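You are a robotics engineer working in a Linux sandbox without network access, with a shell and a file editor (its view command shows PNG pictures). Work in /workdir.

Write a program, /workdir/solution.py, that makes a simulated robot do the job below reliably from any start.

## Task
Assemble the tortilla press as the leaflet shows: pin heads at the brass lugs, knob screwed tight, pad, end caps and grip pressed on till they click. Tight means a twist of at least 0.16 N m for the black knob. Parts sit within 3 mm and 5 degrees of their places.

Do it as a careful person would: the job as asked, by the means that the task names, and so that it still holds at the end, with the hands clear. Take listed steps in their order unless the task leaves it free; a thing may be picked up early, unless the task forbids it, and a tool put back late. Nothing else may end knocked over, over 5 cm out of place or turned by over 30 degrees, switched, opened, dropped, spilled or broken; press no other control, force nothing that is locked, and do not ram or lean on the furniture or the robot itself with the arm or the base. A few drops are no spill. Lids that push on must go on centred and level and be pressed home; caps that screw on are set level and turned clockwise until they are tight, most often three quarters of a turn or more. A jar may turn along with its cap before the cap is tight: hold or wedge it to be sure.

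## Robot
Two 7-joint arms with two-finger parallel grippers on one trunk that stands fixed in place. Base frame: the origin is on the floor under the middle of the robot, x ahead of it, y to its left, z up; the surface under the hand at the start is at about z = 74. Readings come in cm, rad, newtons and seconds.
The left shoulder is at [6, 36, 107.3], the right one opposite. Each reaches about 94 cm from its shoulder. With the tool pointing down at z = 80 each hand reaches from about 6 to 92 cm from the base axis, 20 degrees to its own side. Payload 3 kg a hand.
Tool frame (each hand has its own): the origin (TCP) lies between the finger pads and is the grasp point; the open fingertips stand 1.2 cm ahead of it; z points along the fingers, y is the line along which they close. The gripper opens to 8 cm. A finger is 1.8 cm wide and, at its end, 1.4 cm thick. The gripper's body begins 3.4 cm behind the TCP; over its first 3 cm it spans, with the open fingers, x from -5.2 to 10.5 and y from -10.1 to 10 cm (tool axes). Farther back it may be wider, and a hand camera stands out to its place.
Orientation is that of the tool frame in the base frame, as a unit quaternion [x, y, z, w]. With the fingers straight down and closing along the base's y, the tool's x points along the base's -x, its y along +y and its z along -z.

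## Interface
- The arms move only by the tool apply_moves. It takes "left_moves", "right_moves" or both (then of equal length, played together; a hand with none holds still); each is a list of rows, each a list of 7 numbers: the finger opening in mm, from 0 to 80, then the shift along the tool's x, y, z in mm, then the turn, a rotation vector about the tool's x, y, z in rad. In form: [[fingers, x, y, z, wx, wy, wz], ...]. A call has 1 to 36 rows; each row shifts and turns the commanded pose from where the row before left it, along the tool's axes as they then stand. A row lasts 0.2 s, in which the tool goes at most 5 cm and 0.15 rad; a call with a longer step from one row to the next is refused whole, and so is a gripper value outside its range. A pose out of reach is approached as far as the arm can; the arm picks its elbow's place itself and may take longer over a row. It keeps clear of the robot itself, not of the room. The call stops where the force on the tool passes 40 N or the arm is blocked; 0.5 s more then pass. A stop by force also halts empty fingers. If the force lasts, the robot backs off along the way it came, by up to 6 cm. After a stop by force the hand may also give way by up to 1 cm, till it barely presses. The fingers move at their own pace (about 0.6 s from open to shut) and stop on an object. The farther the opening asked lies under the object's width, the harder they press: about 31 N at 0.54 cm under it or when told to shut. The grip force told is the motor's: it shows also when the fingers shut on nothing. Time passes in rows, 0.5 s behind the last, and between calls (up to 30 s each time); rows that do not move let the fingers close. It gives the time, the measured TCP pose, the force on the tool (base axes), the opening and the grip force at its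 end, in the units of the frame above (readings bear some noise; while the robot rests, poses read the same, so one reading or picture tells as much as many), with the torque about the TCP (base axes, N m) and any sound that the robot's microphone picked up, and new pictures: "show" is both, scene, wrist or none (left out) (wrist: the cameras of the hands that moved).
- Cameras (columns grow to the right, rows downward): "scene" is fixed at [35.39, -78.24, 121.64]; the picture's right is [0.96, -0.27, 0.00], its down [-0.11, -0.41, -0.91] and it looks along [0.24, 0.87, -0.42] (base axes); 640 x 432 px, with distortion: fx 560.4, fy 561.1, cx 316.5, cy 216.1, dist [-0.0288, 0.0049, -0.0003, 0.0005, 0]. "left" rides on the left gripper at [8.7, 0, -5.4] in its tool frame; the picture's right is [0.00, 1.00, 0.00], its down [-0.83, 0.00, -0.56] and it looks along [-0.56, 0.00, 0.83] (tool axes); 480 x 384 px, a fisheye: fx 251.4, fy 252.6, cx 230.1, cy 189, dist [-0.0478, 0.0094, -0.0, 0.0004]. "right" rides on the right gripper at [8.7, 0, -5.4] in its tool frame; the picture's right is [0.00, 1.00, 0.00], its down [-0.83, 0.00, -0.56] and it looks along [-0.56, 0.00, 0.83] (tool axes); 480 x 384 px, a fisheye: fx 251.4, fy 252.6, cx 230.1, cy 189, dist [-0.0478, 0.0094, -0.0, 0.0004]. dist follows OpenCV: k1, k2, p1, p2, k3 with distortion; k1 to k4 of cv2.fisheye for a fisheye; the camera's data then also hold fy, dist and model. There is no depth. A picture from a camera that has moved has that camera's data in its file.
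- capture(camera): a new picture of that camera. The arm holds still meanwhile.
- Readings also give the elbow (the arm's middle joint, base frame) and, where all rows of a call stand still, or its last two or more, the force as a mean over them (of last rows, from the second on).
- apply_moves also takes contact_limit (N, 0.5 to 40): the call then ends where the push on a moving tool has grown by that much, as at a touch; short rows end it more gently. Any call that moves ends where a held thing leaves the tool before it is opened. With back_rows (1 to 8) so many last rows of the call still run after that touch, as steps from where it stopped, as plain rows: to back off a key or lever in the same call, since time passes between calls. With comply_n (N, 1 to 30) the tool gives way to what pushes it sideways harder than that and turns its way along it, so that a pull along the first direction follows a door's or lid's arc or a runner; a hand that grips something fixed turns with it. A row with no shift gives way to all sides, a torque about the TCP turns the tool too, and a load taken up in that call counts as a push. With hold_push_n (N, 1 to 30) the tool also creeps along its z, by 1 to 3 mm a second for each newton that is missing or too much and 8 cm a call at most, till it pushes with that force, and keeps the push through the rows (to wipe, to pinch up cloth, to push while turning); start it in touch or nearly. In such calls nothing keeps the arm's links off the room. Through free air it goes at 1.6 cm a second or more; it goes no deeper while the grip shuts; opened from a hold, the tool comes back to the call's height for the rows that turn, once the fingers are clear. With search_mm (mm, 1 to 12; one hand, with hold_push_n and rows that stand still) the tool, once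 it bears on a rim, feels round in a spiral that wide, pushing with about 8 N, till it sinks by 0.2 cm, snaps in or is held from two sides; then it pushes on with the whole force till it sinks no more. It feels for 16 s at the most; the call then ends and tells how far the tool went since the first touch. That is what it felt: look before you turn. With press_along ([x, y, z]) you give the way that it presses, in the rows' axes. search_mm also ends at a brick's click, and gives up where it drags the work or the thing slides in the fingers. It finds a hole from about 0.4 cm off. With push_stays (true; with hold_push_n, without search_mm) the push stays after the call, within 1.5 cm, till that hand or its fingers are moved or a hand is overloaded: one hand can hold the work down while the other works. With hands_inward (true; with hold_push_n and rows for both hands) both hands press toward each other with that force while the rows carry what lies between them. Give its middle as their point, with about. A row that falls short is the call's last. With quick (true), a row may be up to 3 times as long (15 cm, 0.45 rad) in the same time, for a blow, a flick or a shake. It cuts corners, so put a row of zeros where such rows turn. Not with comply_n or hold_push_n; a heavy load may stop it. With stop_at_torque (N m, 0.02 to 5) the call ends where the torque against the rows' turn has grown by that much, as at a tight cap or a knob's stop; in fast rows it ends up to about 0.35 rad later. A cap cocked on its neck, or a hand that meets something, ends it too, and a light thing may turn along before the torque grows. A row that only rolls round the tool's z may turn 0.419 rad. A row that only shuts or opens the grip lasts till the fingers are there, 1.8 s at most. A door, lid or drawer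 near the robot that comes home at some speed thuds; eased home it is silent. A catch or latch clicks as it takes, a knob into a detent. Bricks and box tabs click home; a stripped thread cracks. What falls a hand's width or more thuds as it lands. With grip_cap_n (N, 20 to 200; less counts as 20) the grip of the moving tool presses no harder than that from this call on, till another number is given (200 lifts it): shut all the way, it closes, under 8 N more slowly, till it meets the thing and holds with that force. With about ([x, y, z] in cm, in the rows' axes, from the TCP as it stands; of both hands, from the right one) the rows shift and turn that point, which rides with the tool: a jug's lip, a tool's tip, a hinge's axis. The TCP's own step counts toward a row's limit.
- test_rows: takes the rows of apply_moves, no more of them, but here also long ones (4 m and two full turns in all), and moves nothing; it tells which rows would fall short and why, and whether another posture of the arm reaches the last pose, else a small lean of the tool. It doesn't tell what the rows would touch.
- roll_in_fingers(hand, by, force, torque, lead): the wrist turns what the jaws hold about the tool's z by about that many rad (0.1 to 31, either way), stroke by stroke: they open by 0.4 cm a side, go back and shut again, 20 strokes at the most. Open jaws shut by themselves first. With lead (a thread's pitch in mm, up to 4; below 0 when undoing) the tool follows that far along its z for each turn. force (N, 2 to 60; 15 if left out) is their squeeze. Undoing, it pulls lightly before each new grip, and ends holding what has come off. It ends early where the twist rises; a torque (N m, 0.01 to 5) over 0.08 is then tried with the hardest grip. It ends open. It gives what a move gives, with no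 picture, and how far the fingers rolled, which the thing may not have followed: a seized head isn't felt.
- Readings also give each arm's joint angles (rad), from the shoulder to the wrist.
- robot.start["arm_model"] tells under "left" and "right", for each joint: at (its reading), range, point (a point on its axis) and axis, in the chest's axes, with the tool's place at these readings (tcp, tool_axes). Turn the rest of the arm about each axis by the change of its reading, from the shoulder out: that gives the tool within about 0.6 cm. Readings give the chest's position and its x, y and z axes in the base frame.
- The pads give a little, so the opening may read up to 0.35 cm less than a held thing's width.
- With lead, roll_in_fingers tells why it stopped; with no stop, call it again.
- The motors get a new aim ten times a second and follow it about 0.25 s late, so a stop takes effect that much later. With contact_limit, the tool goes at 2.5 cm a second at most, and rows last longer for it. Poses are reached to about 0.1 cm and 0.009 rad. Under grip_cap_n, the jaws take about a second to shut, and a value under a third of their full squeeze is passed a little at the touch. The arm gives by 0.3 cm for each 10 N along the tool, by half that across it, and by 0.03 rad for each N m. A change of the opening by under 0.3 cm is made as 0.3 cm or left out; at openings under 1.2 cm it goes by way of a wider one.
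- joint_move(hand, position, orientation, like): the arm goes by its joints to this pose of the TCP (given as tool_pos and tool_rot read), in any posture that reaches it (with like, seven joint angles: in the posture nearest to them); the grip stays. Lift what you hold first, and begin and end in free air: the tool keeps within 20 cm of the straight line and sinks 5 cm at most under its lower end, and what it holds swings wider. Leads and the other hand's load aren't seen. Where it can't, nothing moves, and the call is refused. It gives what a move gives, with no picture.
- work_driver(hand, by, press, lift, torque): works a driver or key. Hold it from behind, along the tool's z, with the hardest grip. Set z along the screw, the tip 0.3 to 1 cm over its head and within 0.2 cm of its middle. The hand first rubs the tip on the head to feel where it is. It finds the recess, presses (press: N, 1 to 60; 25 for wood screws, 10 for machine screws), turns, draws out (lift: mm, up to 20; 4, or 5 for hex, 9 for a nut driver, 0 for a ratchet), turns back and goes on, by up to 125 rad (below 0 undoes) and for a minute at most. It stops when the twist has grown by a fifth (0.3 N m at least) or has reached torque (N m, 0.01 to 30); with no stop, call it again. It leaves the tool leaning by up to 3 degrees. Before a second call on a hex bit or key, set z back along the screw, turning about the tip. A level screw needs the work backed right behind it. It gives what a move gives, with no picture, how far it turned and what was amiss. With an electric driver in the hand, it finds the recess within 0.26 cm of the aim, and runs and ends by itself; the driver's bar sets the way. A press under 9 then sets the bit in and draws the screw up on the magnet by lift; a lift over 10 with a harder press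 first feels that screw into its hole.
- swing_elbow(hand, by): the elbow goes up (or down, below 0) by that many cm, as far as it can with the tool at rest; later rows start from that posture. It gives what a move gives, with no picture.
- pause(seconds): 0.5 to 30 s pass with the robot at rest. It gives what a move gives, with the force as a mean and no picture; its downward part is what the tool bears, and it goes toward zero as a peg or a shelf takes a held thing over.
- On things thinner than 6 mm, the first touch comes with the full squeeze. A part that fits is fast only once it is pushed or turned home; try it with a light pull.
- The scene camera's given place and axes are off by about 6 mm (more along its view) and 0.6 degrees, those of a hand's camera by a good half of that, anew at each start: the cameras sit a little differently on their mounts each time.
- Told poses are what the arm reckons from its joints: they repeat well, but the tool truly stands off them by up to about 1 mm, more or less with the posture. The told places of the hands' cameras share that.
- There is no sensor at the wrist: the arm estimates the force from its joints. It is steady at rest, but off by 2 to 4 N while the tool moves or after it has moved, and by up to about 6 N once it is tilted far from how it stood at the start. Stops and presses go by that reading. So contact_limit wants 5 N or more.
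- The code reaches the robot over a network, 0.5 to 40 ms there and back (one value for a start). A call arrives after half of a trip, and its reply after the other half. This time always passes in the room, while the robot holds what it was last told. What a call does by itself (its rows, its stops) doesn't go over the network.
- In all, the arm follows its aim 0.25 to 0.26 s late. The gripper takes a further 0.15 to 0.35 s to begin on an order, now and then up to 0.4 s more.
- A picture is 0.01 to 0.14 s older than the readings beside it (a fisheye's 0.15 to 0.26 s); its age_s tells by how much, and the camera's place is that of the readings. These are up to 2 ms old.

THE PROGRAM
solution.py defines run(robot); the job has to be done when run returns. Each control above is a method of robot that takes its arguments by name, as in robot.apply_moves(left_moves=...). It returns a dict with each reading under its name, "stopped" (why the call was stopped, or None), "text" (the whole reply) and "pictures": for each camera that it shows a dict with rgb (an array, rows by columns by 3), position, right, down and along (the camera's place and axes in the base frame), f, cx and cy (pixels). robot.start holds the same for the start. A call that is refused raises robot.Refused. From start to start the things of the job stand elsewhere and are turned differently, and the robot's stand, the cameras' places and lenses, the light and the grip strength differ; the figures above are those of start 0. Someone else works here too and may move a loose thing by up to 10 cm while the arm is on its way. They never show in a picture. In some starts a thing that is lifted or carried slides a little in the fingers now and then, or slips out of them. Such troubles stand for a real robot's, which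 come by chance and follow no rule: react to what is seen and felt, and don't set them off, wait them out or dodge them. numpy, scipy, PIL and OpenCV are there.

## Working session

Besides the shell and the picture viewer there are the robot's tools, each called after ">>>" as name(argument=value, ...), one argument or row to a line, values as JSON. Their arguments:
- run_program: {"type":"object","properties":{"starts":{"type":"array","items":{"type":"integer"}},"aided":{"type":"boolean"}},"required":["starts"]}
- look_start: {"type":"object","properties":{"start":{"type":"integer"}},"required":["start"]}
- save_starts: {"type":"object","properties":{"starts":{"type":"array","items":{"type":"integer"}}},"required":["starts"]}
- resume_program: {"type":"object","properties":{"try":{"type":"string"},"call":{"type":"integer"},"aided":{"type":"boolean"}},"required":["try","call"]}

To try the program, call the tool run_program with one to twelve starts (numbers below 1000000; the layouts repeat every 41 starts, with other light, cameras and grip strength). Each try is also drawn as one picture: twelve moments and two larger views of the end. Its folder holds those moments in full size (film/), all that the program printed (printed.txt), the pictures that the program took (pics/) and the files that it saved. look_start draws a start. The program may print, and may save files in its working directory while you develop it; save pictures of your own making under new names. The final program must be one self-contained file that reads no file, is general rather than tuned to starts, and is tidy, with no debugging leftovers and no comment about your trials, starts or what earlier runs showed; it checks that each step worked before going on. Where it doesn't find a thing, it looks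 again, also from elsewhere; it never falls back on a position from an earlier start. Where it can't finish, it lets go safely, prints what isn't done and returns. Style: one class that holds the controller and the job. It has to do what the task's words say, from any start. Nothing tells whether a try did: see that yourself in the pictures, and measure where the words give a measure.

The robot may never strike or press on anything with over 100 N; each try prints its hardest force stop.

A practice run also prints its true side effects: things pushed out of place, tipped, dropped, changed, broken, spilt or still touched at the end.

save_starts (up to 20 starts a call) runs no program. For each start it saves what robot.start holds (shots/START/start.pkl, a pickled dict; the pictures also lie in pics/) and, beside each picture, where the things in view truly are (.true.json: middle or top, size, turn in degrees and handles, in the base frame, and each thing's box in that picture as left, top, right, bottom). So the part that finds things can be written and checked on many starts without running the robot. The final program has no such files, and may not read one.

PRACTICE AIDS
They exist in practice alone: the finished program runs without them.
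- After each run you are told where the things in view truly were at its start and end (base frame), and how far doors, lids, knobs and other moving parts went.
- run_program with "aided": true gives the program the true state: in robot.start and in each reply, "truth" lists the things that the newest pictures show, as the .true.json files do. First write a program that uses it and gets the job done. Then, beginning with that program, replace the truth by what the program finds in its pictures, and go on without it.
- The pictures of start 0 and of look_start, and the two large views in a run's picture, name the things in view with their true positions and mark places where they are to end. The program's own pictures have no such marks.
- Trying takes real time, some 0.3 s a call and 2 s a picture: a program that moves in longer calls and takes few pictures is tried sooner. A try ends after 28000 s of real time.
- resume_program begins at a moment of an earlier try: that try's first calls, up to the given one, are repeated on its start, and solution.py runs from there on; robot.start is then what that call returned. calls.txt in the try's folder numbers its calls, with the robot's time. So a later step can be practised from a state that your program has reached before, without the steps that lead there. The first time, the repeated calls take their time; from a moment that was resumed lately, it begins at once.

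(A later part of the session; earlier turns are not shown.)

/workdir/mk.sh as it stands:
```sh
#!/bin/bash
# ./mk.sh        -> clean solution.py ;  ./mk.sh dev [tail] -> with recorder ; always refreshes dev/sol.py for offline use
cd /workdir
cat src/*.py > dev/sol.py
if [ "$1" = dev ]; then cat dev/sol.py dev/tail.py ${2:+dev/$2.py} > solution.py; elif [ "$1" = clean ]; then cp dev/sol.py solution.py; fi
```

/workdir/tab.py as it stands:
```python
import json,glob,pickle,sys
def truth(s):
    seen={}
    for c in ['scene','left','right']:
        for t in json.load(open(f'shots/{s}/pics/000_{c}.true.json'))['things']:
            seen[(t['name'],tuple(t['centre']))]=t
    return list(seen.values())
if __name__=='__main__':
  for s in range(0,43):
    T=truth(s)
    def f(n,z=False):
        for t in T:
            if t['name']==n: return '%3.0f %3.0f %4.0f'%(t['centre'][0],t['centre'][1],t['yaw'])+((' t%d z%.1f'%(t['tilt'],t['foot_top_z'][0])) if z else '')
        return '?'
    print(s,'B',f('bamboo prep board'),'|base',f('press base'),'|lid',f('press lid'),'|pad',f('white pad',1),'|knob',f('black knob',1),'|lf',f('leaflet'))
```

```bash
cd /workdir; head -c 28000 src/d_job.py
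```

```text
# ---------------------------------------------------------------- the robot at work

TRIES = 10                               # how often a step is begun before the job is given up
SQUEEZED = 7.35                          # the fingers' opening over a pin's head and its clicked cap
PIN_AIMS = (0, 0), (2, 0), (-1.5, 0), (4, 0), (1, 1.5), (1, -1.5), (6, 0)       # how far a pin may droop and swerve
CAP_AIMS = (0, 0.11), (0, 0.18), (0, 0.04), (0.08, 0.11), (-0.08, 0.11)     # beside and over the pin's axis
GRIP_AIMS = (0, 0), (0, 0.25), (0, -0.25), (0.25, 0), (-0.25, 0)


class PressAssembly:
    """Moves the arms, keeps track of the parts and does the job."""

    def __init__(self, robot):
        self.robot, self.reading = robot, robot.start
        self.aim = {hand: self.tool(hand) for hand in SIDE}
        self.fingers = dict.fromkeys(SIDE, 8.0)
        self.mount = {hand: fit_mount(self.reading["pictures"][hand], self.tool(hand), hand) for hand in SIDE}
        self.board = self.press = self.held = None
        self.loose, self.fitted, self.cradles = [], [], []
        self.clicks = 0

    # ------------------------------------------------------------ moving

    def tool(self, hand):
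        turned = Rotation.from_quat(self.reading[f"{hand}_tool_rot"]).as_rotvec()
        return twist(np.r_[self.reading[f"{hand}_tool_pos"], turned])

    def opening(self, hand):
        return self.reading[f"{hand}_opening"]

    def holds(self, hand):
        return self.held is not None and self.held.hand == hand

    def command(self, control, **arguments):
        try:
            self.reading = getattr(self.robot, control)(**arguments)
        except self.robot.Refused as refusal:
            raise RuntimeError("the robot refused a move") from refusal
        self.clicks += "snap" in self.reading["text"]

    def take_note(self, hand, aim, may_touch=False):
        """Keeps track of the commanded pose after a move, and raises what went wrong in it."""
        lag, stop = untwist(inv(aim) @ self.tool(hand)), self.reading["stopped"]
        on_aim = not stop and norm(lag[:3]) < 0.15 and norm(lag[3:]) < 0.01
        self.aim[hand] = aim @ twist(0.3 * lag) if on_aim else self.tool(hand)
        if "left the tool" in self.reading["text"]:
            self.lose_hold()
            raise RuntimeError("a part slipped out of the fingers")
        if "out of reach" in self.reading["text"] or (stop and not may_touch):
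            raise RuntimeError(f"the {hand} arm was held up")
        return bool(stop)

    def drive(self, hand, path, pace=4.5, **options):
        """Moves the tool through poses, at most pace cm a row. Tells whether it ended at a touch."""
        poses = [self.aim[hand]]
        for goal in path:
            start, way = poses[-1], untwist(inv(poses[-1]) @ goal)
            count = int(max(norm(way[:3]) / pace, norm(way[3:]) / 0.12)) + 1
            poses += [start @ twist(way * (k + 1) / count) for k in range(count)]
        for first in range(0, len(poses) - 1, 36):
            leg = poses[first:first + 37]
            rows = [np.r_[self.fingers[hand], untwist(inv(a) @ b)] for a, b in zip(leg, leg[1:])]
            rows = np.round(rows * np.repeat([10, 1], [4, 3]), 6).tolist()
            self.command("apply_moves", **{f"{hand}_moves": rows}, **options)
            if self.take_note(hand, leg[-1], may_touch=bool(options)):
                return True
        return False

    def set_fingers(self, hand, opening):
        self.fingers[hand] = min(opening, 8.0)
        self.drive(hand, [self.aim[hand]] * 2)
        return self.opening(hand)

    def home_in(self, hand, goal):
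        """Works off what friction in the joints leaves of a move."""
        self.drive(hand, [goal], 1.0)
        for _ in range(4):
            if norm((self.tool(hand) - goal)[:3, 3]) > 0.07:
                self.aim[hand] = self.tool(hand)
                self.drive(hand, [goal])

    def travel(self, hand, goal, alone=True):
        """Goes to a pose over the top of all things. Long ways are taken by the joints, which keeps the elbow in."""
        if alone and apart(self.aim[OTHER[hand]], PARK[OTHER[hand]]) > 2:
            self.travel(OTHER[hand], PARK[OTHER[hand]], alone=False)
        start = self.aim[hand]
        load = carry(self.held.hold, self.held.part.kind.shape.corners) if self.holds(hand) else np.array([(0, 0, 1.5)])
        far = apart(start, goal) > 12 or norm(untwist(inv(start) @ goal)[3:]) > 0.5
        height = BOARD + 9.6 + 2 * far + max(-(load @ pose[Z, :3]).min() for pose in (start, goal))
        up, over = (shift(z=max(height - pose[Z, 3], 0)) @ pose for pose in (start, goal))
        if far:
            self.drive(hand, [up], 3.0)
            self.command("joint_move", hand=hand, position=over[:3, 3].tolist(), like=posture(hand, over),
                         orientation=Rotation.from_matrix(over[:3, :3]).as_quat().tolist())
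            self.take_note(hand, over)
        self.drive(hand, [goal] if far else [up, over, goal], 3.0)

    def rise(self, hand):
        self.drive(hand, [shift(z=4) @ self.aim[hand]], 1.2)

    def easiest(self, tools, opening):
        """The hand, and the index among these tool poses, that is the least trouble."""
        efforts = np.array([effort(hand, tools, self.board) for hand in SIDE]) + crowding(tools, opening, self.posts())
        which, index = np.unravel_index(efforts.argmin(), efforts.shape)
        return list(SIDE)[which], index

    # ------------------------------------------------------------ looking

    def bodies(self, but=None):
        """The shapes and poses of the known things that aren't in a hand."""
        return [(part.kind.shape, part.pose) for part in [self.press, *self.loose] if part and part is not but]

    def posts(self, but=None):
        parts = [part for part in [self.press, *self.loose] if part and part is not but]
        return np.vstack([np.zeros((0, 4)), *(posts_at(part.kind.posts, part.pose) for part in parts), *self.cradles])

    def view(self, hand):
        picture, tool = self.reading["pictures"][hand], self.tool(hand)
        if self.opening(hand) > 7.95 and self.mount[hand].share < 0.75:
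            self.mount[hand] = max(self.mount[hand], fit_mount(picture, tool, hand), key=lambda fit: fit.share)
        return make_view(picture, tool @ self.mount[hand].pose, [(finger_shape(self.opening(hand)), tool)], hand)

    def look(self, hand):
        """A picture with the arm at rest. It also tells how a held part now sits in the fingers."""
        self.drive(hand, [self.aim[hand]] * 3, show="wrist")
        view = self.view(hand)
        if self.holds(hand):
            self.sense_hold(view)
            view.screens.append((self.held.part.kind.shape, self.tool(hand) @ self.held.hold))
        return view

    def sense_hold(self, view):
        """A held part may sink between the fingers, or tilt."""
        tool, shape, others = self.tool(view.hand), self.held.part.kind.shape, self.bodies()
        tilted = [tool @ turn(Y, pitch) @ self.held.hold for pitch in range(-12, 13, 2)]
        slid = search([view], shape, tilted, lattice(1.2, 0.06, tool[:3, [Z]].T), others)
        fit = refit([view], shape, tool @ self.held.hold, slid[:2], HELD, tool, others)
        self.held.sure = fit.share > GLIMPSED
        if fit.share > SEEN:
            self.held.hold = inv(tool) @ fit.pose

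    def look_from(self, hand, tool):
        if not self.holds(hand):
            self.fingers[hand] = 8.0
        self.travel(hand, within_reach(hand, tool))
        return self.look(hand)

    def look_around(self, pose, height):
        """Two pictures of a place from a height over the board, along and against its x axis."""
        hand = self.held.hand if self.held else "left" if pose[Y, 3] > 0 else "right"
        roll = wrist_roll(hand, self.aim[hand])
        tools = sorted(level(pose, BOARD + height) @ FLIPS, key=lambda tool: abs(wrist_roll(hand, tool) - roll))
        return [self.look_from(hand, tool) for tool in tools]

    def find(self, kind, views, frame, half, count=1, but=None):
        """Up to count fits of a kind of part within half of a frame on the board, the surest first."""
        others, fits, small = self.bodies(but), [], kind.shape.radius < 8
        frame = level(frame, BOARD + min(carry(kind.rests[0], kind.shape.centre)[Z], 2.4))
        likely = [(strength, point) for strength, point in spots(views, kind, frame, half, 0.25 if small else 0.45, others)
                  if inset(self.board, point) > min(kind.shape.radius - 10, 0)
                  and carry(inv(self.board), point)[X] < BOARD_HALF[X] + 1]
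        for strength, point in likely[:count + 2]:
            showing = sorted((view for view in views if in_frame(view, project(view, UPRIGHT, point))),
                             key=lambda view: norm(view.camera[:3, 3] - point))
            if strength > 0.4 and showing:
                nearest = [view for view in showing if view.hand == showing[0].hand][:2]
                fit = settle(nearest, kind, point, BOARD if inset(self.board, point) > 0 else TABLE, others)
                if fit.share > (SEEN if small else GLIMPSED):
                    fits.append((fit.share * min(strength, 1.3), fit))
        return [fit for _, fit in sorted(fits, key=lambda pair: -pair[0])[:count]]

    def find_board(self):
        """Finds the board in the first pictures, or else from other places."""
        views = [self.view(hand) for hand in SIDE]
        guesses = [shift(60, 0, BOARD) @ shift(*move) @ turn(Z, yaw) for move in lattice(24, 8) for yaw in range(-8, 9, 2)]
        for ahead in (42, 58, None):
            likely = search(views, SLAB, guesses, lattice(4, 0.5))[:20]
            fit = max((refine(views, SLAB, pose, LYING) for pose in likely), key=lambda fit: fit.evidence)
            if fit.share > SEEN:
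                self.board = level(fit.pose, BOARD)
                return views
            if ahead:
                views += [self.look_from(hand, shift(ahead, 18 * side, 106) @ DOWN) for hand, side in SIDE.items()]
        raise RuntimeError("the board is nowhere to be seen")

    def survey(self, views=()):
        """Finds the press and the parts still to be fitted; while any is missing it looks from more places."""
        views, wanted = list(views), [step.name for step in STEPS[len(self.fitted) + bool(self.held):]]
        kinds = {"press": self.press_kind(), **{name: kind for name, kind in KINDS.items() if name in wanted}}
        for ahead, yaw in ((-10, 0), (2, 0), (-4, 80), (-4, -80)):
            views += [self.look_from(hand, self.board @ shift(ahead, aside, 19) @ turn(Z, yaw) @ DOWN)
                      for hand, aside in (("left", 3), ("left", 29), ("right", -22))]
            self.press, self.loose = None, []
            for name in sorted(kinds, key=lambda name: -np.prod(kinds[name].outline)):
                for fit in self.find(kinds[name], views, self.board, BOARD_HALF + 8, max(wanted.count(name), 1)):
                    part = SimpleNamespace(name=name, kind=kinds[name], pose=fit.pose)
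                    self.press, self.loose = (part, self.loose) if name == "press" else (self.press, [*self.loose, part])
            if self.press and len(self.loose) == len(wanted):
                break
        if not self.press:
            raise RuntimeError("the base is nowhere to be seen")

    def track(self, part, views):
        """Refits a loose part that is about where it was."""
        shape, others = part.kind.shape, self.bodies(part)
        fit = refit(views, shape, part.pose, [hunt(views, shape, part.pose, others)], LYING, others=others)
        if fit.share < SEEN:
            raise RuntimeError(f"the {part.name} isn't where it was")
        part.pose = fit.pose

    def locate(self, part):
        """Takes a close look at a loose part, following it if it has been moved."""
        for _ in range(3):
            middle = shift(*carry(part.pose, part.kind.shape.centre) - part.pose[:3, 3]) @ part.pose
            views = self.look_around(middle, 10 + part.kind.shape.radius / 2)
            fits = self.find(part.kind, views, middle, (14, 14), but=part)
            if not fits:
                break
            part.pose = fits[0].pose
            if norm(carry(part.pose, part.kind.shape.centre)[:2] - middle[:2, 3]) < 2.5:
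                return views
        self.survey()
        raise RuntimeError(f"the {part.name} had to be searched for")

    # ------------------------------------------------------------ the press so far

    def press_kind(self):
        """The base with all that is fitted to it, as one kind of part."""
        parts = [(KINDS["base"], UPRIGHT)] + [(part.kind, part.step.seat) for part in self.fitted]
        solids = [carry(place, solid) for of, place in parts for solid in of.shape.solids]
        posts = np.vstack([posts_at(of.posts, place) for of, place in parts])
        return kind(make_shape(solids, KINDS["base"].shape.rings), RED if self.fitted else STEEL, (16, 16), posts,
                    [(0, 0, 0)])

    def seat(self, step):
        """Where a step's part belongs in the base's frame, given how its host now lies."""
        host = next((part for part in self.fitted if part.name == step.host), None)
        return host.place @ inv(host.step.seat) @ step.seat if host else step.seat

    def misfit(self, part):
        """A fitted part's shift and turn from its seat, in its own axes."""
        return untwist(inv(self.seat(part.step)) @ part.place)

    def track_press(self, views, *names):
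        """Refits the base by its lugs, and then the named ones of the parts that have some play."""
        press, whole = self.press, self.press.kind.shape
        others = [(DISC, press.pose)] + [(part.kind.shape, press.pose @ part.place) for part in self.fitted]
        rivals = [hunt(views, whole, press.pose, self.bodies(press)), hunt(views, LUGS, press.pose, others)]
        fit = refit(views, LUGS, press.pose, rivals, STANDING, others=others)
        if fit.share > SEEN:
            press.pose = fit.pose
        elif judge(views, whole, press.pose).share < 0.5:
            raise RuntimeError("the press isn't where it was")
        for part in self.fitted:
            if part.name in names:
                self.measure(part, views)

    def measure(self, part, views):
        """Refits a fitted part, which may have swung about its hinge or stand off its seat. Tells whether it shows."""
        seat, shape, hinge = self.press.pose @ self.seat(part.step), part.kind.shape, self.press.pose @ part.step.joint
        others = [(KINDS["base"].shape, self.press.pose)] + [
            (other.kind.shape, self.press.pose @ other.place) for other in self.fitted if other is not part]
        if part.name in PLAY:
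            swung = [hinge @ turn(Z, yaw) @ inv(hinge) @ seat for yaw in np.arange(-4, 4.1, 0.5)]
            rivals = search(views, shape, swung, lattice(2.0, 0.1, seat[:3, [X]].T), others)
            fit = refit(views, shape, seat, rivals[:1], SWINGING, hinge, others, margin=0.97)
        else:
            pose, way = self.press.pose @ part.place, part.step.way
            drawn = [seat @ shift(*-way * back) for back in np.arange(-0.5, 2.1, 0.5)]
            rivals = search(views, shape, drawn, lattice(0.25, 0.05, (seat[:3, :3] * (0.55 + 0.45 * np.abs(way))).T), others)
            fit = refit(views, shape, pose, rivals[:3], [*0.06 + 0.17 * np.abs(way), 1, 1, 1], pose, others)
        if fit.share > SHOWING:
            self.move_fitted(part, inv(self.press.pose) @ fit.pose)
        return fit.share > SHOWING

    def move_fitted(self, part, place):
        """Notes a new place of a fitted part, which takes along what sits on it."""
        moved = place @ inv(part.place)
        for other in self.fitted:
            if other is part or other.step.host == part.name:
                other.place = moved @ other.place

    def inspect(self, part):
        """Looks at the press from both sides and refits it. Tells whether a fitted part shows on it."""
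        views = self.look_around(self.press.pose @ shift(part.step.joint[X, 3] / 2) @ turn(Z, 90), 16)
        self.track_press(views, *PLAY.keys() - {part.name})
        return self.measure(part, views)

    # ------------------------------------------------------------ handling

    def close_on(self, hand, tool, width):
        """Comes down from over a grasp and shuts the fingers on something so wide."""
        self.home_in(hand, tool @ shift(z=-3))
        if self.drive(hand, [tool], 0.4, contact_limit=9) and norm((self.tool(hand) - tool)[:3, 3]) > 0.4:
            raise RuntimeError("the fingers met something on the way down")
        if abs(self.set_fingers(hand, 0) - width) > 0.35:
            raise RuntimeError("the fingers didn't close on the part")

    def grasp(self, hand, part, grasp, width):
        """Takes hold of a part after a last look at it. Gives its pose in the tool's frame."""
        self.fingers[hand] = min(width + GAPE, 8.0)
        self.travel(hand, part.pose @ grasp @ shift(z=-7.5))
        self.track(part, [self.look(hand)])
        self.close_on(hand, part.pose @ grasp, width)
        slack = untwist(inv(self.tool(hand)) @ part.pose @ grasp) * [1, 0, 1, 0, 1, 0]
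        return twist(slack) @ inv(grasp)

    def pick(self, hand, part, kind, index):
        hold = self.grasp(hand, part, kind.grasps[index], kind.width)
        self.held = SimpleNamespace(part=part, hand=hand, hold=hold, sure=True)
        self.loose = [other for other in self.loose if other is not part]
        self.rise(hand)

    def lose_hold(self):
        """Notes that the held part is loose again, about where the hand is."""
        if self.held:
            self.held.part.pose = self.tool(self.held.hand) @ self.held.hold
            self.loose.insert(0, self.held.part)
            self.held = None

    def let_go(self, hand, gap=0.9):
        """Opens the fingers and lifts them clear; if they still cling to something, it wriggles them free."""
        if self.holds(hand):
            self.lose_hold()
        low = self.aim[hand]
        for _ in range(3):
            self.set_fingers(hand, self.opening(hand) + gap)
            if not self.drive(hand, [low @ shift(z=-3.5)], 0.4, contact_limit=7):
                return
            self.drive(hand, [low, low @ turn(Z, 4), low @ turn(Z, -4), low], 0.4)
        raise RuntimeError("the fingers cling to a part")

    def put_down(self, pose):
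        """Sets the held part down on the board, turned as in pose."""
        hand, held = self.held.hand, self.held
        pose = shift(z=BOARD - carry(pose, held.part.kind.shape.corners)[:, Z].min()) @ pose
        self.travel(hand, shift(z=3) @ pose @ inv(held.hold))
        self.look(hand)
        self.drive(hand, [shift(z=-0.3) @ pose @ inv(held.hold)], 0.2, contact_limit=6)
        self.let_go(hand)

    def free_places(self, part):
        """Poses of a part all over the board, and the effort that crowding and distance add to each."""
        lying = shift(*-part.pose[:2, 3], -carry(part.pose, part.kind.shape.corners)[:, Z].min()) @ part.pose
        frames = np.array([self.board @ shift(u, v) for u in range(-14, 13, 2) for v in range(-34, 35, 2)])
        frames = (frames[:, None] @ np.array([turn(Z, yaw) for yaw in range(0, 360, 20)])).reshape(-1, 4, 4)
        own = posts_at(part.kind.posts, lying)
        room = elbow_room(own, frames, self.posts(part))
        edge = (inset(self.board, carry(frames, own[:, :3] * [0.25, 0.25, 0])) - own[:, 2]).min(-1)
        efforts = price((4 - room) / 2.5, (4 - edge) / 3.5) + norm(frames[:, :2, 3] - part.pose[:2, 3], axis=1) / 100
        return (frames @ lying)[efforts < TOO_HARD], efforts[efforts < TOO_HARD]

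    def move_aside(self, part, sequel):
        """Carries a part to the free place from which the sequel, a function of its pose, is easiest."""
        (places, efforts), ways = self.free_places(part), handles(part)
        carrying = [sum(taking(way, poses, self.board, self.posts(part)) for poses in (part.pose, places)) for way in ways]
        totals = np.array([cost + 0.4 * rank for rank, cost in enumerate(carrying)]) + (efforts + sequel(places))[:, None, None]
        if not totals.size or totals.min() > TOO_HARD:
            raise RuntimeError(f"no hand can take the {part.name} where it lies")
        way, place, which, index = np.unravel_index(totals.argmin(), totals.shape)
        self.pick(list(SIDE)[which], part, ways[way], index)
        self.put_down(places[place])

    def set_aside(self):
        """Puts the held part down on a free place."""
        held = self.held
        places, efforts = self.free_places(held.part)
        tools = places @ inv(held.hold)
        efforts += effort(held.hand, tools, self.board) + crowding(tools, 5.0, self.posts())
        self.put_down(places[efforts.argmin()])

    def tip_over(self, part):
        """Gives a part that lies wrong a quarter turn: the hand takes it leaning one way and sets it down leaning
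        the other. It first brings it to a place where the arm can lean so without turning its forearm."""
        across = handles(part)[0]
        hub = across.grasps[0] @ inv(DOWN) @ shift(z=0.2)
        leaning = SimpleNamespace(grasps=hub @ np.array([turn(Y, 45), turn(Y, -27)]) @ DOWN, width=across.width)

        def tipping(poses):
            skew = np.stack([heading(poses @ hub) - bearing(hand, poses @ hub @ DOWN) for hand in SIDE], -1)
            return taking(leaning, poses, self.board, self.posts(part)).sum(-1) + price(np.abs(np.sin(np.radians(skew))) / 0.5)
        if inset(self.board, part.pose[:3, 3]) < 3 or tipping(part.pose).min() > TOO_HARD:
            self.move_aside(part, lambda poses: tipping(poses).min(-1) * 3)
        else:
            self.pick(list(SIDE)[tipping(part.pose).argmin()], part, leaning, 0)
            self.put_down(part.pose @ leaning.grasps[1] @ inv(leaning.grasps[0]))

    def roll_over(self, lever):
        """Rolls the lever onto its next face by twisting its round end, which has to stand out over the board's edge."""
        hub = shift(-9.4) @ turn(X, -90 * np.sign(lever.pose[Z, Y]))
        ends = np.array([turn(X, -24), shift(z=0.33) @ turn(X, 31)])
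        twisting = SimpleNamespace(grasps=hub @ ends @ shift(z=0.3) @ DOWN, width=1.1)

        def rolling(poses):
            return taking(twisting, poses, self.board, self.posts(lever)).sum(-1)
        if rolling(lever.pose).min() > TOO_HARD:
            self.move_aside(lever, lambda poses: rolling(poses @ shift(0.8)).min(-1))
        else:
            hand = list(SIDE)[rolling(lever.pose).argmin()]
            self.grasp(hand, lever, twisting.grasps[0], twisting.width)
            self.drive(hand, [lever.pose @ twisting.grasps[1]], contact_limit=15)
            self.let_go(hand, 1.9)

    def take(self, step):
        """Ends holding a step's part in a way that lets the hand fit it."""
        kind = step.kind
        if step.name in PLAY or seating(step, self.press.pose, self.board).min() > TOO_HARD:
            self.place_base()
        seat = seating(step, self.press.pose, self.board)

        def direct(poses):
            return pairing(kind, taking(kind, poses, self.board, self.posts(part)), seat - seat.min())
        for _ in range(7):
            if all(part.name != step.name for part in self.loose):
                self.survey()
            part = next((part for part in self.loose if part.name == step.name), None)
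            if part is None:
                raise RuntimeError(f"the {step.name} is nowhere to be seen")
            self.locate(part)
            if part.pose[Z, Z] < 0.9:
                (self.roll_over if part.name == "lever" else self.tip_over)(part)
            elif direct(part.pose).min() > TOO_HARD:
                self.move_aside(part, lambda poses: direct(poses).min((-1, -2)))
            else:
                which, index = np.unravel_index(direct(part.pose).argmin(), seat.shape)
                self.pick(list(SIDE)[which], part, kind, index)
                if kind.even:
                    self.held.hold = self.held.hold @ kind.grasps[index] @ inv(kind.grasps[seat[which].argmin()])
                return
        raise RuntimeError(f"the {step.name} can't be brought into a fit position")

    def place_base(self):
        """Drags the base to where both arms can reach all of its joints."""
        for _ in range(7):
            plan = plan_drag(self.press.pose, self.board, self.loose, self.posts(self.press), len(self.fitted))
            if plan is None:
                return
            hand, grasp, poses = plan
            before = self.press.pose
            self.grasp(hand, self.press, grasp, 2 * LUG_SIDE)
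            path = [shift(z=0.25) @ self.press.pose @ inv(before) @ pose @ grasp for pose in poses]
            snagged = self.drive(hand, path, 0.8, contact_limit=25)
            self.drive(hand, [shift(z=-0.25) @ self.aim[hand]], 0.2, contact_limit=15)
            self.press.pose = level(self.tool(hand) @ inv(grasp), BOARD)
            self.let_go(hand, 2.0)
            self.track_press(self.locate(self.press))
            if snagged:
                self.survey()

    # ------------------------------------------------------------ fitting

    def seat_tool(self, step, back):
        """The tool's pose that puts the held part back cm short of its seat."""
        return self.press.pose @ self.seat(step) @ shift(*-step.way * back) @ inv(self.held.hold)

    def short_by(self, step):
        part = self.tool(self.held.hand) @ self.held.hold
        return -(inv(self.press.pose @ self.seat(step)) @ part)[:3, 3] @ step.way

    def line_up(self, step):
        """Brings the held part before its joint, looking at both from above and from close by."""
        hand = self.held.hand
        joint = carry(self.press.pose, step.joint[:3, 3])
        over = shift(*joint[:2], max(joint[Z] + 8, BOARD + 12.5)) @ turn(Z, heading(self.seat_tool(step, 0) @ DOWN)) @ DOWN
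        over, aside = (self.seat_tool(step, 7) @ shift(6), 16) if step.name == "lid" else (over, 5)
        tool = min((within_reach(hand, over @ shift(y=side * aside)) for side in (-1, 1)),
                   key=lambda tool: apart(tool, self.press.pose) - 2 * apart(tool, over) + effort(hand, tool, self.board)
                   + tool[X, 3] / 4)
        views = [self.look_from(hand, tool)]
        self.track_press(views, step.host)
        self.travel(hand, shift(z=3.5) @ self.seat_tool(step, step.entry + 1.2))
        if self.drive(hand, [self.seat_tool(step, step.entry + 1.2)], 0.5, contact_limit=9):
            raise RuntimeError(f"the {step.name} met something on its way")
        self.track_press([*views, self.look(hand)], step.host)
        if not self.held.sure:
            raise RuntimeError(f"the {step.name} has shifted in the fingers")
        self.home_in(hand, self.seat_tool(step, step.entry + 0.3))

    def lower(self, step):
        """Lowers the lid or the lever between its lugs, swaying it so that it finds the gap."""
        hand, backs = self.held.hand, np.linspace(step.entry + 0.2, step.entry - 0.6, 33)
        path = [self.seat_tool(step, back) @ shift(y=0.2 * np.sin(k * np.pi / 4)) for k, back in enumerate(backs)]
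        self.drive(hand, path)
        for _ in range(3):
            self.drive(hand, [self.seat_tool(step, -0.5)], 0.12, contact_limit=7)
            if not 0.2 < self.short_by(step) < step.entry - 0.8:
                return

    def push_on(self, step):
        """Presses the pad onto the rib, or the knob onto its stud, feeling for the way in."""
        hand = self.held.hand
        self.drive(hand, [self.aim[hand]] * 3, hold_push_n=28 if step.name == "pad" else 8, search_mm=3)

    def slide_in(self, step):
        """Pushes a pin or the grip along its axis in stages, till it meets something."""
        hand = self.held.hand
        for back in [*np.arange(self.short_by(step) -
```

```bash
cd /workdir; tail -c +28001 src/d_job.py; cat dev/tail.py
```

```text
 1.3, 0.8, -1.5), -0.1]:
            if self.drive(hand, [self.seat_tool(step, back)], 0.12, contact_limit=6):
                return

    def thread_pin(self, step):
        """Slides a pin through the lugs. Where it catches, the hand backs off and tilts it a little. A last look
        makes sure that it went in and didn't just push the press away."""
        hand, head = self.held.hand, self.held.hold @ shift(-1)
        for droop, swerve in PIN_AIMS:
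            self.held.hold = head @ turn(Y, droop) @ turn(Z, swerve) @ shift(1)
            self.drive(hand, [self.seat_tool(step, min(self.short_by(step), step.entry) + 0.3)], 0.3)
            self.slide_in(step)
            if self.short_by(step) < 0.4:
                self.track_press([self.look(hand)])
            if self.short_by(step) < 0.4:
                return

    def slip_on(self, step):
        """Slips a cap onto its pin. One that catches on the tip only pushes the loose pin back; then the cap's own
        back pushes the pin home again, and the hand aims a little differently."""
        hand, pin = self.held.hand, self.fitted[-1]
        for aside, up in CAP_AIMS:
            aim = shift(0, aside, -up)
            self.home_in(hand, self.seat_tool(step, step.entry + 0.3) @ aim)
            self.drive(hand, [self.seat_tool(step, -0.33) @ aim], 0.12, contact_limit=6)
            if self.measure(pin, [self.look(hand)]) and self.short_by(step) - self.misfit(pin)[X] < 0.15:
                return
            before, behind = (self.seat_tool(step, back) for back in (step.entry + 1, BEHIND_HEAD))
            self.drive(hand, [before, shift(z=3.5) @ before, shift(z=3.5) @ behind], 1.0)
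            self.drive(hand, [behind, behind @ shift(-2.3)], 0.2, contact_limit=6)
            self.drive(hand, [behind], 0.5)
            self.line_up(step)
        raise RuntimeError("the cap keeps missing its pin")

    def press_grip(self, step):
        """Slides the grip on and presses it till it clicks, while the other hand backs the press."""
        hand, hold, clicks = self.held.hand, self.held.hold, self.clicks
        for aside, up in GRIP_AIMS:
            self.held.hold = hold @ shift(0, aside, -up)
            self.home_in(hand, self.seat_tool(step, step.entry + 0.3))
            self.slide_in(step)
            if self.short_by(step) < step.entry - 1:
                break
        else:
            self.held.hold = hold
            return
        helper, stops = OTHER[hand], self.press.pose @ BACKSTOP @ FLIPS
        stop = stops[effort(helper, stops, self.board, self.tool(hand)).argmin()]
        clear = shift(*self.press.pose[:3, X] * 0.7) @ stop
        self.fingers[helper] = 1.5
        self.travel(helper, shift(z=4) @ clear, alone=False)
        self.drive(helper, [clear, shift(*self.press.pose[:3, X] * -0.4) @ stop], 0.2, contact_limit=6)
        for back in np.arange(self.short_by(step) - 0.5, -3.5, -0.25):
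            if self.clicks > clicks or norm(self.reading[f"{hand}_contact_force"]) > 36:
                break
            self.drive(hand, [self.seat_tool(step, back)], 0.1, contact_limit=40)
        self.drive(helper, [clear, shift(z=5) @ clear], 1.0)

    def fit(self, step):
        """Puts the held part on its seat; backs off if it doesn't get there."""
        self.line_up(step)
        hand, part, clicks = self.held.hand, self.held.part, self.clicks
        try:
            {"lid": self.lower, "lever": self.lower, "pin": self.thread_pin, "cap": self.slip_on,
             "pad": self.push_on, "knob": self.push_on, "grip": self.press_grip}[step.name](step)
            part.fast = self.clicks > clicks
            if not part.fast and (step.name in ("pad", "grip") or self.short_by(step) > 0.4):
                raise RuntimeError(f"the {step.name} didn't go home")
        except RuntimeError:
            if self.held and -2.5 < self.short_by(step) < step.entry + 1:
                self.drive(hand, [self.seat_tool(step, step.entry + 1.2)], 0.4)
            raise
        self.held, part.step, part.place = None, step, self.seat(step)
        self.fitted.append(part)
        self.press.kind = self.press_kind()
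        self.let_go(hand, 0.7)

    def reach_for(self, part, grasps, opening):
        """Brings the best hand over a fitted part and refits that. Gives the hand and its grasp."""
        hand, index = self.easiest(self.press.pose @ part.place @ grasps, opening)
        self.fingers[hand] = opening
        self.travel(hand, self.press.pose @ part.place @ grasps[index] @ shift(z=-7.5))
        views = [self.look(hand)]
        self.track_press(views, part.step.host)
        for seen in self.fitted[-2:] if part.name == "cap" else [part]:
            self.measure(seen, views)
        return hand, grasps[index]

    def set_right(self, part):
        """Pinches the lid or the lever where it belongs, which centres it, and slides it along its length."""
        hand, grasp = self.reach_for(part, shift(*PLAY[part.name]) @ FLIPS, part.kind.width + 2.4)
        seat, along = self.press.pose @ part.step.seat, self.misfit(part)[X]
        self.close_on(hand, seat @ shift(along) @ grasp, part.kind.width)
        self.drive(hand, [seat @ grasp], 0.1, contact_limit=9)
        self.move_fitted(part, part.step.seat)
        self.let_go(hand)

    def crooked(self, part):
        """Whether the lid or the lever has swung aside, or lies so that its pin would miss it."""
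        if part.name not in PLAY:
            return False
        off = carry(part.place, PLAY[part.name]) - carry(part.step.seat, PLAY[part.name])
        return np.hypot(off[X] * (1.15 if part is self.fitted[-1] else 0.6), off[Y]) > 0.14

    def straighten(self):
        """Brings the lid and the lever back onto the base's centre line."""
        for part in self.fitted:
            for _ in range(4):
                if self.crooked(part):
                    self.set_right(part)
                    self.inspect(part)

    def click_cap(self, cap):
        """Squeezes the pin's head and the cap together between the fingers."""
        pin, clicks = self.fitted[-2], self.clicks
        hand, grasp = self.reach_for(cap, inv(cap.step.seat) @ cap.step.joint @ shift(0, 0.6, 0.2) @ FLIPS, 8.0)
        middle = (carry(pin.place, (-1.1, 0, 0))[Y] + carry(cap.place, (-0.9, 0, 0))[Y]) / 2
        tool = self.press.pose @ shift(y=middle - 0.6) @ cap.step.seat @ grasp
        self.home_in(hand, tool @ shift(z=-2.3))
        if self.drive(hand, [tool], 0.15, contact_limit=6):
            raise RuntimeError("a finger landed on the pin's head or on the cap")
        squeezed = self.set_fingers(hand, 0)
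        cap.fast = self.clicks > clicks or abs(squeezed - SQUEEZED) < 0.12
        self.let_go(hand)

    def screw_knob(self, knob):
        """Rolls the knob down its stud until the twist shows that it is tight."""
        hand, grasp = self.reach_for(knob, knob.kind.grasps, knob.kind.width + GAPE)
        tool = self.press.pose @ knob.place @ grasp
        self.close_on(hand, tool, knob.kind.width)
        for _ in range(9):
            self.command("roll_in_fingers", hand=hand, by=9, force=20, torque=0.25, lead=1)
            self.aim[hand], self.fingers[hand] = self.tool(hand), self.opening(hand)
            knob.fast = "rose to the torque" in self.reading["text"]
            if knob.fast:
                break
            self.drive(hand, [shift(z=(self.tool(hand) - tool)[Z, 3]) @ tool])
        self.rise(hand)

    def secure(self, part):
        """Checks the part that was fitted last, and makes it fast."""
        if not self.inspect(part) and not part.fast and part.name != "pin":
            part.pose = self.press.pose @ self.fitted.pop().place
            self.loose.insert(0, part)
            self.press.kind = self.press_kind()
            raise RuntimeError(f"the {part.name} isn't on its seat")
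        if part.name in ("cap", "knob") and not part.fast:
            (self.click_cap if part.name == "cap" else self.screw_knob)(part)
            self.inspect(part)
            if not part.fast or (part.name == "knob" and self.misfit(part)[Z] > -0.15):
                part.fast = False
                raise RuntimeError(f"the {part.name} isn't fast")
        self.straighten()

    def do_step(self, index):
        if len(self.fitted) <= index:
            if not self.held:
                self.straighten()
                self.take(STEPS[index])
            self.fit(STEPS[index])
        self.secure(self.fitted[index])

    # ------------------------------------------------------------ the job

    def clear_hands(self):
        """Frees the hands that hold no part and lifts both clear."""
        for hand in SIDE:
            low = self.aim[hand][Z, 3] < BOARD + 10
            if self.holds(hand) and self.opening(hand) > 0.8:
                self.drive(hand, [shift(z=4 * low) @ self.aim[hand]], 1.2)
            elif low or self.fingers[hand] == 0:
                self.let_go(hand, 0.9 if self.fingers[hand] == 0 else 0.4)

    def recover(self, attempt):
        """After a setback: clears the hands and looks where the press now is. A part in hand is put down if it
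        blocks the view, sits badly or has failed again and again, or if the press has to be seen to first."""
        self.clear_hands()
        if not self.press:
            return self.survey()
        before = self.press.pose
        if self.held and (self.held.part.name == "lid" or not self.held.sure or attempt % 3 == 0):
            self.set_aside()
        self.track_press(self.locate(self.press), *PLAY)
        if self.held and (apart(before, self.press.pose) > 3 or self.crooked(self.fitted[-1])):
            self.set_aside()

    def persist(self, action, *arguments):
        for attempt in range(TRIES):
            try:
                if attempt:
                    self.recover(attempt)
                return action(*arguments)
            except RuntimeError:
                if attempt == TRIES - 1:
                    raise

    def withdraw(self):
        """Puts down what is held and takes both hands away."""
        self.clear_hands()
        if self.held:
            self.set_aside()
        for hand in SIDE:
            self.travel(hand, PARK[hand], alone=False)

    def run(self):
        done = 0
        try:
            self.persist(self.survey, self.find_board())
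            self.cradles = [posts_at(CRADLE, part.pose) for part in self.loose if part.name == "pin"]
            for done in range(len(STEPS)):
                self.persist(self.do_step, done)
            print("The press is assembled.")
        except RuntimeError as setback:
            print(f"Stopped, as {setback}. Not done: {', '.join(step.name for step in STEPS[done:])}.")
        for _ in range(3):
            try:
                return self.withdraw()
            except RuntimeError as setback:
                print(f"The hands aren't clear yet, as {setback}.")


def run(robot):
    PressAssembly(robot).run()


# ================= DEV RECORDER (never part of the final file) =================
import pickle, re, time, traceback, functools
np.set_printoptions(precision=2, suppress=True, linewidth=200)
_LOG = open('log.txt', 'w'); _S = SimpleNamespace(n=0, depth=0, truth=None, job=None, calls=0, views=0, t0=time.time())
def log(*a): print(' ' * _S.depth + ' '.join(str(x) for x in a), file=_LOG, flush=True)
_NAMES = {'press': 'press base', 'base': 'press base', 'lid': 'press lid', 'lever': 'press lever', 'grip': 'wooden grip', 'knob': 'black knob', 'pad': 'white pad', 'pin': 'steel pin', 'cap': 'black end cap'}
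def _err(name, pose):
    ts = [t for t in (_S.truth or []) if t['name'] == _NAMES.get(name)]
    if not ts: return 'no truth'
    c = carry(pose, KINDS['base' if name == 'press' else name].shape.centre - ((0, 0, .6) if name in ('press', 'base') else 0))
    t = min(ts, key=lambda t: norm(c - t['centre']))
    return 'err %s dyaw %.1f tilt %s' % (c - t['centre'], (np.degrees(np.arctan2(pose[1, 0], pose[0, 0])) - t['yaw'] + 90) % 360 - 180, t['tilt'])
class _Robot:
    def __init__(s, r): s.r = r; s.start = r.start; s.Refused = r.Refused; _S.truth = r.start.get('truth')
    def __getattr__(s, name):
        def call(**kw):
            rep = getattr(s.r, name)(**kw); _S.calls += 1
            if rep.get('pictures'): _S.truth = rep.get('truth')
            hand = kw.get('hand') or ('left' if 'left_moves' in kw else 'right')
            notes = [l[:150] for l in rep['text'].split('\n') if l.strip() and not re.match(r'(left_|right_|clock|chest|left joints|right joints|stops so|hardest|picture|truth)', l)]
            opts = {k: v for k, v in kw.items() if not k.endswith('moves') and k not in ('show', 'hand', 'position', 'orientation', 'like')}
            if name == 'joint_move': opts = 't %.0f elbow %s q3 %.2f' % (rep['clock'], np.round(rep[hand + '_elbow']), rep[hand + '_joint angles'][2])
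            if notes or opts:
                log('.%d' % _S.calls, hand[0], name[:5], opts, 'at', np.array(rep[hand + '_tool_pos']), 'F', rep[hand + '_contact_force'], 'op', rep[hand + '_opening'], *notes)
            return rep
        return call
def _wrap(name):
    f = getattr(PressAssembly, name)
    @functools.wraps(f)
    def g(self, *a, **k):
        what = [getattr(x, 'name', x) for x in a if isinstance(x, str) or hasattr(x, 'name')] if name != 'do_step' else [a[0], STEPS[a[0]].name]
        log('>', name, *what, '@%d' % _S.calls); _S.depth += 1
        try: return f(self, *a, **k)
        except RuntimeError as e:
            if not getattr(e, 'told', 0): log('!! SETBACK', e); e.told = 1
            raise
        finally: _S.depth -= 1
    setattr(PressAssembly, name, g)
for _n in 'thread_pin slip_on survey locate place_base do_step pick put_down move_aside tip_over roll_over line_up lower push_on slide_in press_grip inspect click_cap screw_knob recover set_right withdraw'.split():
    if hasattr(PressAssembly, _n): _wrap(_n)
def _after(name):
    def deco(h):
        f = getattr(PressAssembly, name)
        def g(self, *a, **k):
            r = f(self, *a, **k); h(self, r, *a, **k); return r
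        setattr(PressAssembly, name, g)
    return deco
@_after('view')
def _(self, v, hand):
    _S.views += 1; v.name = 'v%03d' % _S.views; p = dict(self.reading['pictures'][hand]); p['rgb'] = cv2.imencode('.png', p['rgb'])[1]
    state = dict(board=self.board, press=self.press and self.press.pose, fitted=[(q.name, q.place) for q in self.fitted], loose=[(q.name, q.pose) for q in self.loose],
                 held=self.held and (self.held.part.name, self.held.hand, self.held.hold), mount=self.mount[hand].pose, hand=hand)
    pickle.dump(dict(pic=p, truth=_S.truth, read={k: x for k, x in self.reading.items() if k not in ('pictures', 'truth')}, state=state), open(v.name + '.pkl', 'wb'))
_refit = refit
def refit(*a, **k):
    _S.fit = _refit(*a, **k)
    if a[1] is LUGS: _S.lugs = _S.fit
    return _S.fit
def _share(views, shape, pose, others=()): return '%s share %.2f' % ([v.name for v in views], judge(views, shape, pose, others).share)
@_after('track')
def _(self, r, part, views): log('track', part.name, _share(views, part.kind.shape, part.pose, self.bodies(part)), _err(part.name, part.pose))
@_after('measure')
def _(self, r, part, views, *a): log('measure', part.name, [v.name for v in views], 'share %.2f' % _S.fit.share, 'misfit', self.misfit(part) * np.repeat([1, 57.3], 3), _err(part.name, self.press.pose @ part.place))
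@_after('sense_hold')
def _(self, r, v): log('hold', v.name, 'share %.2f' % _S.fit.share, min((untwist(self.held.hold @ g) * np.repeat([1, 57.3], 3) for g in self.held.part.kind.grasps), key=norm), _err(self.held.part.name, self.tool(v.hand) @ self.held.hold))
@_after('find')
def _(self, r, kind, views, *a, **k):
    name = next((n for n in KINDS if KINDS[n] is kind), 'press')
    log('find', name, views[-1].name, *['| share %.2f at %s h %.0f up %.2f %s' % (f.share, f.pose[:3, 3], heading(f.pose), f.pose[2, 2], _err(name, f.pose)) for f in r])
@_after('track_press')
def _(self, r, views, *a): log("press", [v.name for v in views], 'share %.2f' % _S.lugs.share, 'at', self.press.pose[:2, 3], '%.1f' % heading(self.press.pose), _err('press', self.press.pose))
@_after('home_in')
def _(self, r, hand, goal):
    u = untwist(inv(goal) @ self.tool(hand)) * np.repeat([1, 57.3], 3)
    if norm(u[:3]) > .07 or norm(u[3:]) > .5: log('home_in', hand[0], u)
@_after('short_by')
def _(self, r, step): log('short_by %.2f' % r)
@_after('set_fingers')
def _(self, r, hand, op): log('fingers', hand[0], '%.1f' % op, r)
TRIES = 7
def dev_run(job): job.run()
def run(robot):
    job = PressAssembly(_Robot(robot))
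    try: dev_run(job)
    except Exception: log(traceback.format_exc()); print(traceback.format_exc()[-700:])
    log('calls', _S.calls, 'views', _S.views, 'clock', job.reading['clock'], 'real %.0f' % (time.time() - _S.t0))
    print('setbacks:', [l.strip()[11:] for l in open('log.txt') if '!! SETBACK' in l])
```

```bash
cd /workdir; cat dev/t5.py; cat lg; cat dev/ut.py; cat dev/x_two.py; ls runs | tail -20; ./mk.sh dev
```

```text
# planner with creep and noise
from ut import *
rng=np.random.default_rng(int(sys.argv[3]))
def steps(press,board,loose):
    w=list(loose); d=''
    own=np.vstack([KINDS["base"].posts] + [posts_at(st.kind.posts, st.seat) for st in STEPS if st.way[Z]])
    for st in STEPS:
        part=next(p for p in w if p.name==st.name); w=[o for o in w if o is not part]
        take=taking(st.kind,part.pose,board,own,press); seat=seating(st,press,board); pr=pairing(st.kind,take,seat)
        d+=' '+('.' if pr.min()<10 else ('rel' if take.min()+seat.min()<10 else 'BAD%s(%.0f,%.0f)'%(st.name,take.min(),seat.min())))
    return d
for s in eval(sys.argv[1]):
  out=[]
  for rep in range(int(sys.argv[2])):
    board,press,loose=true_world(s)
    press=press@shift(*rng.normal(0,.2,2))@turn(Z,rng.normal(0,.5))
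    posts=np.vstack([posts_at(p.kind.posts,p.pose) for p in loose]); seq=''; tr=''
    for k in range(7):
        p=plan_drag(press,board,loose,posts,0)
        if p is None: break
        pull=sum(abs(heading(inv(a)@b))<1 and (inv(a)@b)[0,3] for a,b in zip(p[2],p[2][1:]))
        press=p[2][-1]@shift(-pull*rng.uniform(0,.2))@shift(*rng.normal(0,.4,2))@turn(Z,rng.normal(0,2)); seq+='T' if p[1][0,3]>0 else 'S'
        tr+=' %s(%.0f,%.0f,%.0f)e%.0f'%(seq[-1],*press[:2,3],heading(press),job_effort(press,board,loose,0))
    e=job_effort(press,board,loose,0); out.append('%s %.1f'%(seq,e))
    if e>10: print('  BAD',s,tr,steps(press,board,loose),'room %.1f'%elbow_room(KINDS['base'].posts,press,posts),'inset',inset(board,carry(press,[(-LUG,0,0),(LUG,0,0)])))
  print(s,out,flush=True)
#!/bin/bash
# lg run from to : condensed log
f=/workdir/runs/${1%_*}_start${1#*_}/log.txt
grep -v "joint t" $f | sed -e 's/stopped in row \([0-9]*\) ([a-z]* hand): the force on the tool changed.*/TOUCH row \1/' -e "s/apply {'contact_limit': \([0-9]*\)}/cl\1/" -e "s/\['\(v[0-9]*\)'\]/\1/" -e 's/  */ /g' | sed -n "${2:-1},${3:-9999}p" | cut -c1-${4:-190}
import sys,pickle,glob,time,json
sys.path.insert(0,'/workdir/dev'); sys.path.insert(0,'/workdir')
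from sol import *
np.set_printoptions(precision=2,suppress=True,linewidth=170)
def toolpose(r,h):
    T=np.eye(4); T[:3,3]=r[h+'_tool_pos']; T[:3,:3]=Rotation.from_quat(r[h+'_tool_rot']).as_matrix(); return T
def view_of(pic,r,mount=None):
    h=min(('left','right'),key=lambda h:norm(np.array(r[h+'_tool_pos'])-pic['position']))
    T=toolpose(r,h)
    if mount is None: mount=fit_mount(pic,T,h).pose
    v=make_view(pic,T@mount,[(finger_shape(r[h+"_opening"]),T)],h); v.rgb=pic['rgb']; v.hand=h; v.tool=T; v.opening=r[h+'_opening']; return v
_M={}
def raw(path):
    x=pickle.load(open(path if path.endswith('.pkl') else path+'.pkl','rb'))
    if x['pic']['rgb'].ndim<3: x['pic']['rgb']=cv2.imdecode(x['pic']['rgb'],1)
    return x
def load(path,mount=None):
    x=raw(path); st=x.get('state'); h=st['hand']; d=path.rsplit('/',1)[0]; mount=st['mount']
    if norm(mount[:3,3])<3:
        if (d,h) not in _M:
            y=raw(d+'/v00%d'%(1+(h=='right'))); _M[d,h]=fit_mount(y['pic'],toolpose(y['read'],h),h).pose
        mount=_M[d,h]
    v=view_of(x['pic'],x['read'],mount); v.truth=x['truth']; v.name=path.split('/')[-1][:4]; v.state=st; v.read=x['read']; v.pic=x['pic']; return v
def V(run,*ns,mount=None):
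    d=glob.glob('/workdir/runs/%03d_*'%run)[0] if isinstance(run,int) else '/workdir/runs/'+(run if 'start' in run else run.replace('_','_start'))
    return [load('%s/v%03d'%(d,n),mount) for n in ns]
DEG=np.repeat([1,57.3],3)
def start_views(s):
    r=pickle.load(open(f'/workdir/shots/{s}/start.pkl','rb')); vs=[view_of(r['pictures'][h],r) for h in('left','right')]
    for v in vs: v.name=f'{s}{v.hand[0]}'
    return vs
def tile(v,uvs,size=(480,384),crop=True,label='',pad=24,gamma=.7):
    cols=[(0,255,0),(255,0,255),(0,255,255),(255,255,0)]
    if not isinstance(uvs,list): uvs=[uvs]
    al=np.vstack(uvs[:1]) if uvs else np.zeros((0,2)); al=al[(al[:,0]>0)&(al[:,0]<480)&(al[:,1]>0)&(al[:,1]<384)]
    if crop and len(al)>1: c=(al.min(0)+al.max(0))/2; k=(np.array(size)/(al.max(0)-al.min(0)+pad)).min()
    else: c=np.array([240,192]); k=size[0]/480
    A=np.array([[-k,0,size[0]/2+k*c[0]],[0,-k,size[1]/2+k*c[1]]])
    t=cv2.warpAffine((255*(v.rgb/255.)**gamma).astype(np.uint8),A,size,flags=cv2.INTER_CUBIC)
    for i,uv in enumerate(uvs):
        for u in uv@A[:,:2].T+A[:,2]:
            x,y=int(round(u[0])),int(round(u[1]))
            if 0<=x<size[0]-1 and 0<=y<size[1]-1: t[y:y+1+(k>2),x:x+1+(k>2)]=cols[i%4]
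    cv2.putText(t,(getattr(v,'name','')+' '+label),(3,13),0,.42,(255,255,0)); return t
def sheet(tiles,cols,out='/workdir/m0.png'):
    tiles=list(tiles)
    while len(tiles)%cols: tiles.append(tiles[0]*0)
    cv2.imwrite(out,np.vstack([np.hstack(tiles[i:i+cols]) for i in range(0,len(tiles),cols)])[...,::-1])
import os; os.chdir('/workdir')
from tab import truth
NAMES={'board':'bamboo prep board','base':'press base','lid':'press lid','lever':'press lever','grip':'wooden grip','knob':'black knob','pad':'white pad','pin':'steel pin','cap':'black end cap'}
def things(T,name): return [t for t in T if t['name']==NAMES[name]]
def err(name,pose,T):
    """error of the centre and of yaw against the nearest true thing"""
    c=carry(pose,KINDS[name].shape.centre); ts=things(T,name)
    if not ts: return None,None,None
    t=min(ts,key=lambda t:norm(c-t['centre'])); ax=pose[:3,0]
    return c-t['centre'],(np.degrees(np.arctan2(ax[1],ax[0]))-t['yaw']-90+180)%360-180,t
def restof(name,pose): return int(np.argmax([r[2,:3]@pose[2,:3] for r in KINDS[name].rests]))
def true_pose(name,t):
    if name=='board': return shift(*t['centre'][:2],BOARD)@turn(Z,t['yaw']+90)
    K=KINDS[name]; P=turn(Z,t['yaw']+90); c=carry(P,K.shape.centre); P=shift(*(np.array(t['centre'])-c))@P
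    if name in('base','board','lid'): P[2,3]=BOARD
    return P
def true_world(s):
    T=truth(s); w={n:[true_pose(n,t) for t in things(T,n)] for n in NAMES}
    loose=[SimpleNamespace(name=n,kind=KINDS[n],pose=p) for n in w if n not in('board','base') for p in w[n]]
    return w['board'][0],w['base'][0],loose
def job_of(v,press=None):
    st=v.state; j=PressAssembly.__new__(PressAssembly); j.board=st['board']; j.cradles=[]; j.clicks=0; j.held=None; j.reading=v.read
    j.loose=[SimpleNamespace(name=n,kind=KINDS[n],pose=p) for n,p in st['loose']]
    j.fitted=[SimpleNamespace(name=n,kind=KINDS[n],place=p,step=STEPS[k]) for k,(n,p) in enumerate(st['fitted'])]
    j.press=None if st['press'] is None else SimpleNamespace(name='press',kind=j.press_kind(),pose=st['press'] if press is None else press)
    if st['held']: j.held=SimpleNamespace(part=SimpleNamespace(name=st['held'][0],kind=KINDS[st['held'][0]]),hand=st['held'][1],hold=st['held'][2])
    return j
def show(name,f,T):
    e,dy,t=err('base' if name=='press' else name,f.pose,T)
    if e is None: return 'share %.2f no truth'%f.share
    if name in('press','base'): e=e-[0,0,.6]
    return 'share %.2f ev %.0f rest %d err %s dyaw %.1f tilt %s'%(f.share,f.evidence,restof('base' if name=='press' else name,f.pose),e,dy,t['tilt'])

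def dev_run(job):
    job.survey(job.find_board())
    # two arms
    P = shift(60.64, -0.45, BOARD + 3) @ turn(Z, -11)
    tool = P @ STEPS[8].seat @ KINDS['grip'].grasps[0]; stop = P @ BACKSTOP @ FLIPS[0]
    job.fingers = {'left': 2.6, 'right': 1.5}
    job.travel('left', tool @ shift(2)); job.travel('right', stop, alone=False)
    for k in range(4):
        rows = [[26, -5, 0, 0, 0, 0, 0]] * 2
        log('TEST', job.robot.r.test_rows(left_moves=rows)['text'][:300])
        job.command('apply_moves', left_moves=rows, contact_limit=40)
        log('POS', job.tool('left')[:3, 3], [l for l in job.reading['text'].split('\n') if not re.match(r'(left|right)_(tool|cont|ft|open|fing|joint)|chest', l)])
    job.aim['left'] = job.tool('left')
    job.drive('left', [tool @ shift(5)]); log('BACK', job.tool('left')[:3, 3], (tool @ shift(5))[:3, 3])
    job.travel('right', PARK['right'], alone=False)
    lever = next(p for p in job.loose if p.name == 'lever')
    for h0, rise, far, side in ((1.0, 1.0, 3, 1), (1.0, 1.0, 3, -1), (0.7, 1.3, 2.6, 1), (0.7, 1.3, 2.6, -1), (1.25, .5, 3, 1), (1.25, .5, 3, -1)):
        job.locate(lever)
        log('TRUTH', [(t['centre'], t['yaw'], t['tilt']) for t in _S.truth if t['name'] == 'press lever'], 'next', h0, rise, far, side)
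        grasps = lever.pose @ shift(1.3, side * 0.9, h0 + 1.2 - 0.8) @ FLIPS
        hand, k = job.easiest(grasps, 4)
        job.fingers[hand] = 4.0
        job.travel(hand, shift(z=3) @ grasps[k]); job.home_in(hand, grasps[k])
        end = shift(*lever.pose[:3, Y] * side * (far + .3) + [0, 0, rise]) @ grasps[k]
        job.drive(hand, [end], 0.2); job.rise(hand)
    job.locate(lever)
    log('TRUTH', [(t['centre'], t['yaw'], t['tilt']) for t in _S.truth if t['name'] == 'press lever'])
032_start27
032_start3
032_start33
032_start38
032_start5
032_start9
033_start12
033_start2
033_start20
033_start22
033_start33
033_start35
033_start36
033_start4
033_start6
033_start7
033_start8
033_start9
034_start12
034_start47
```

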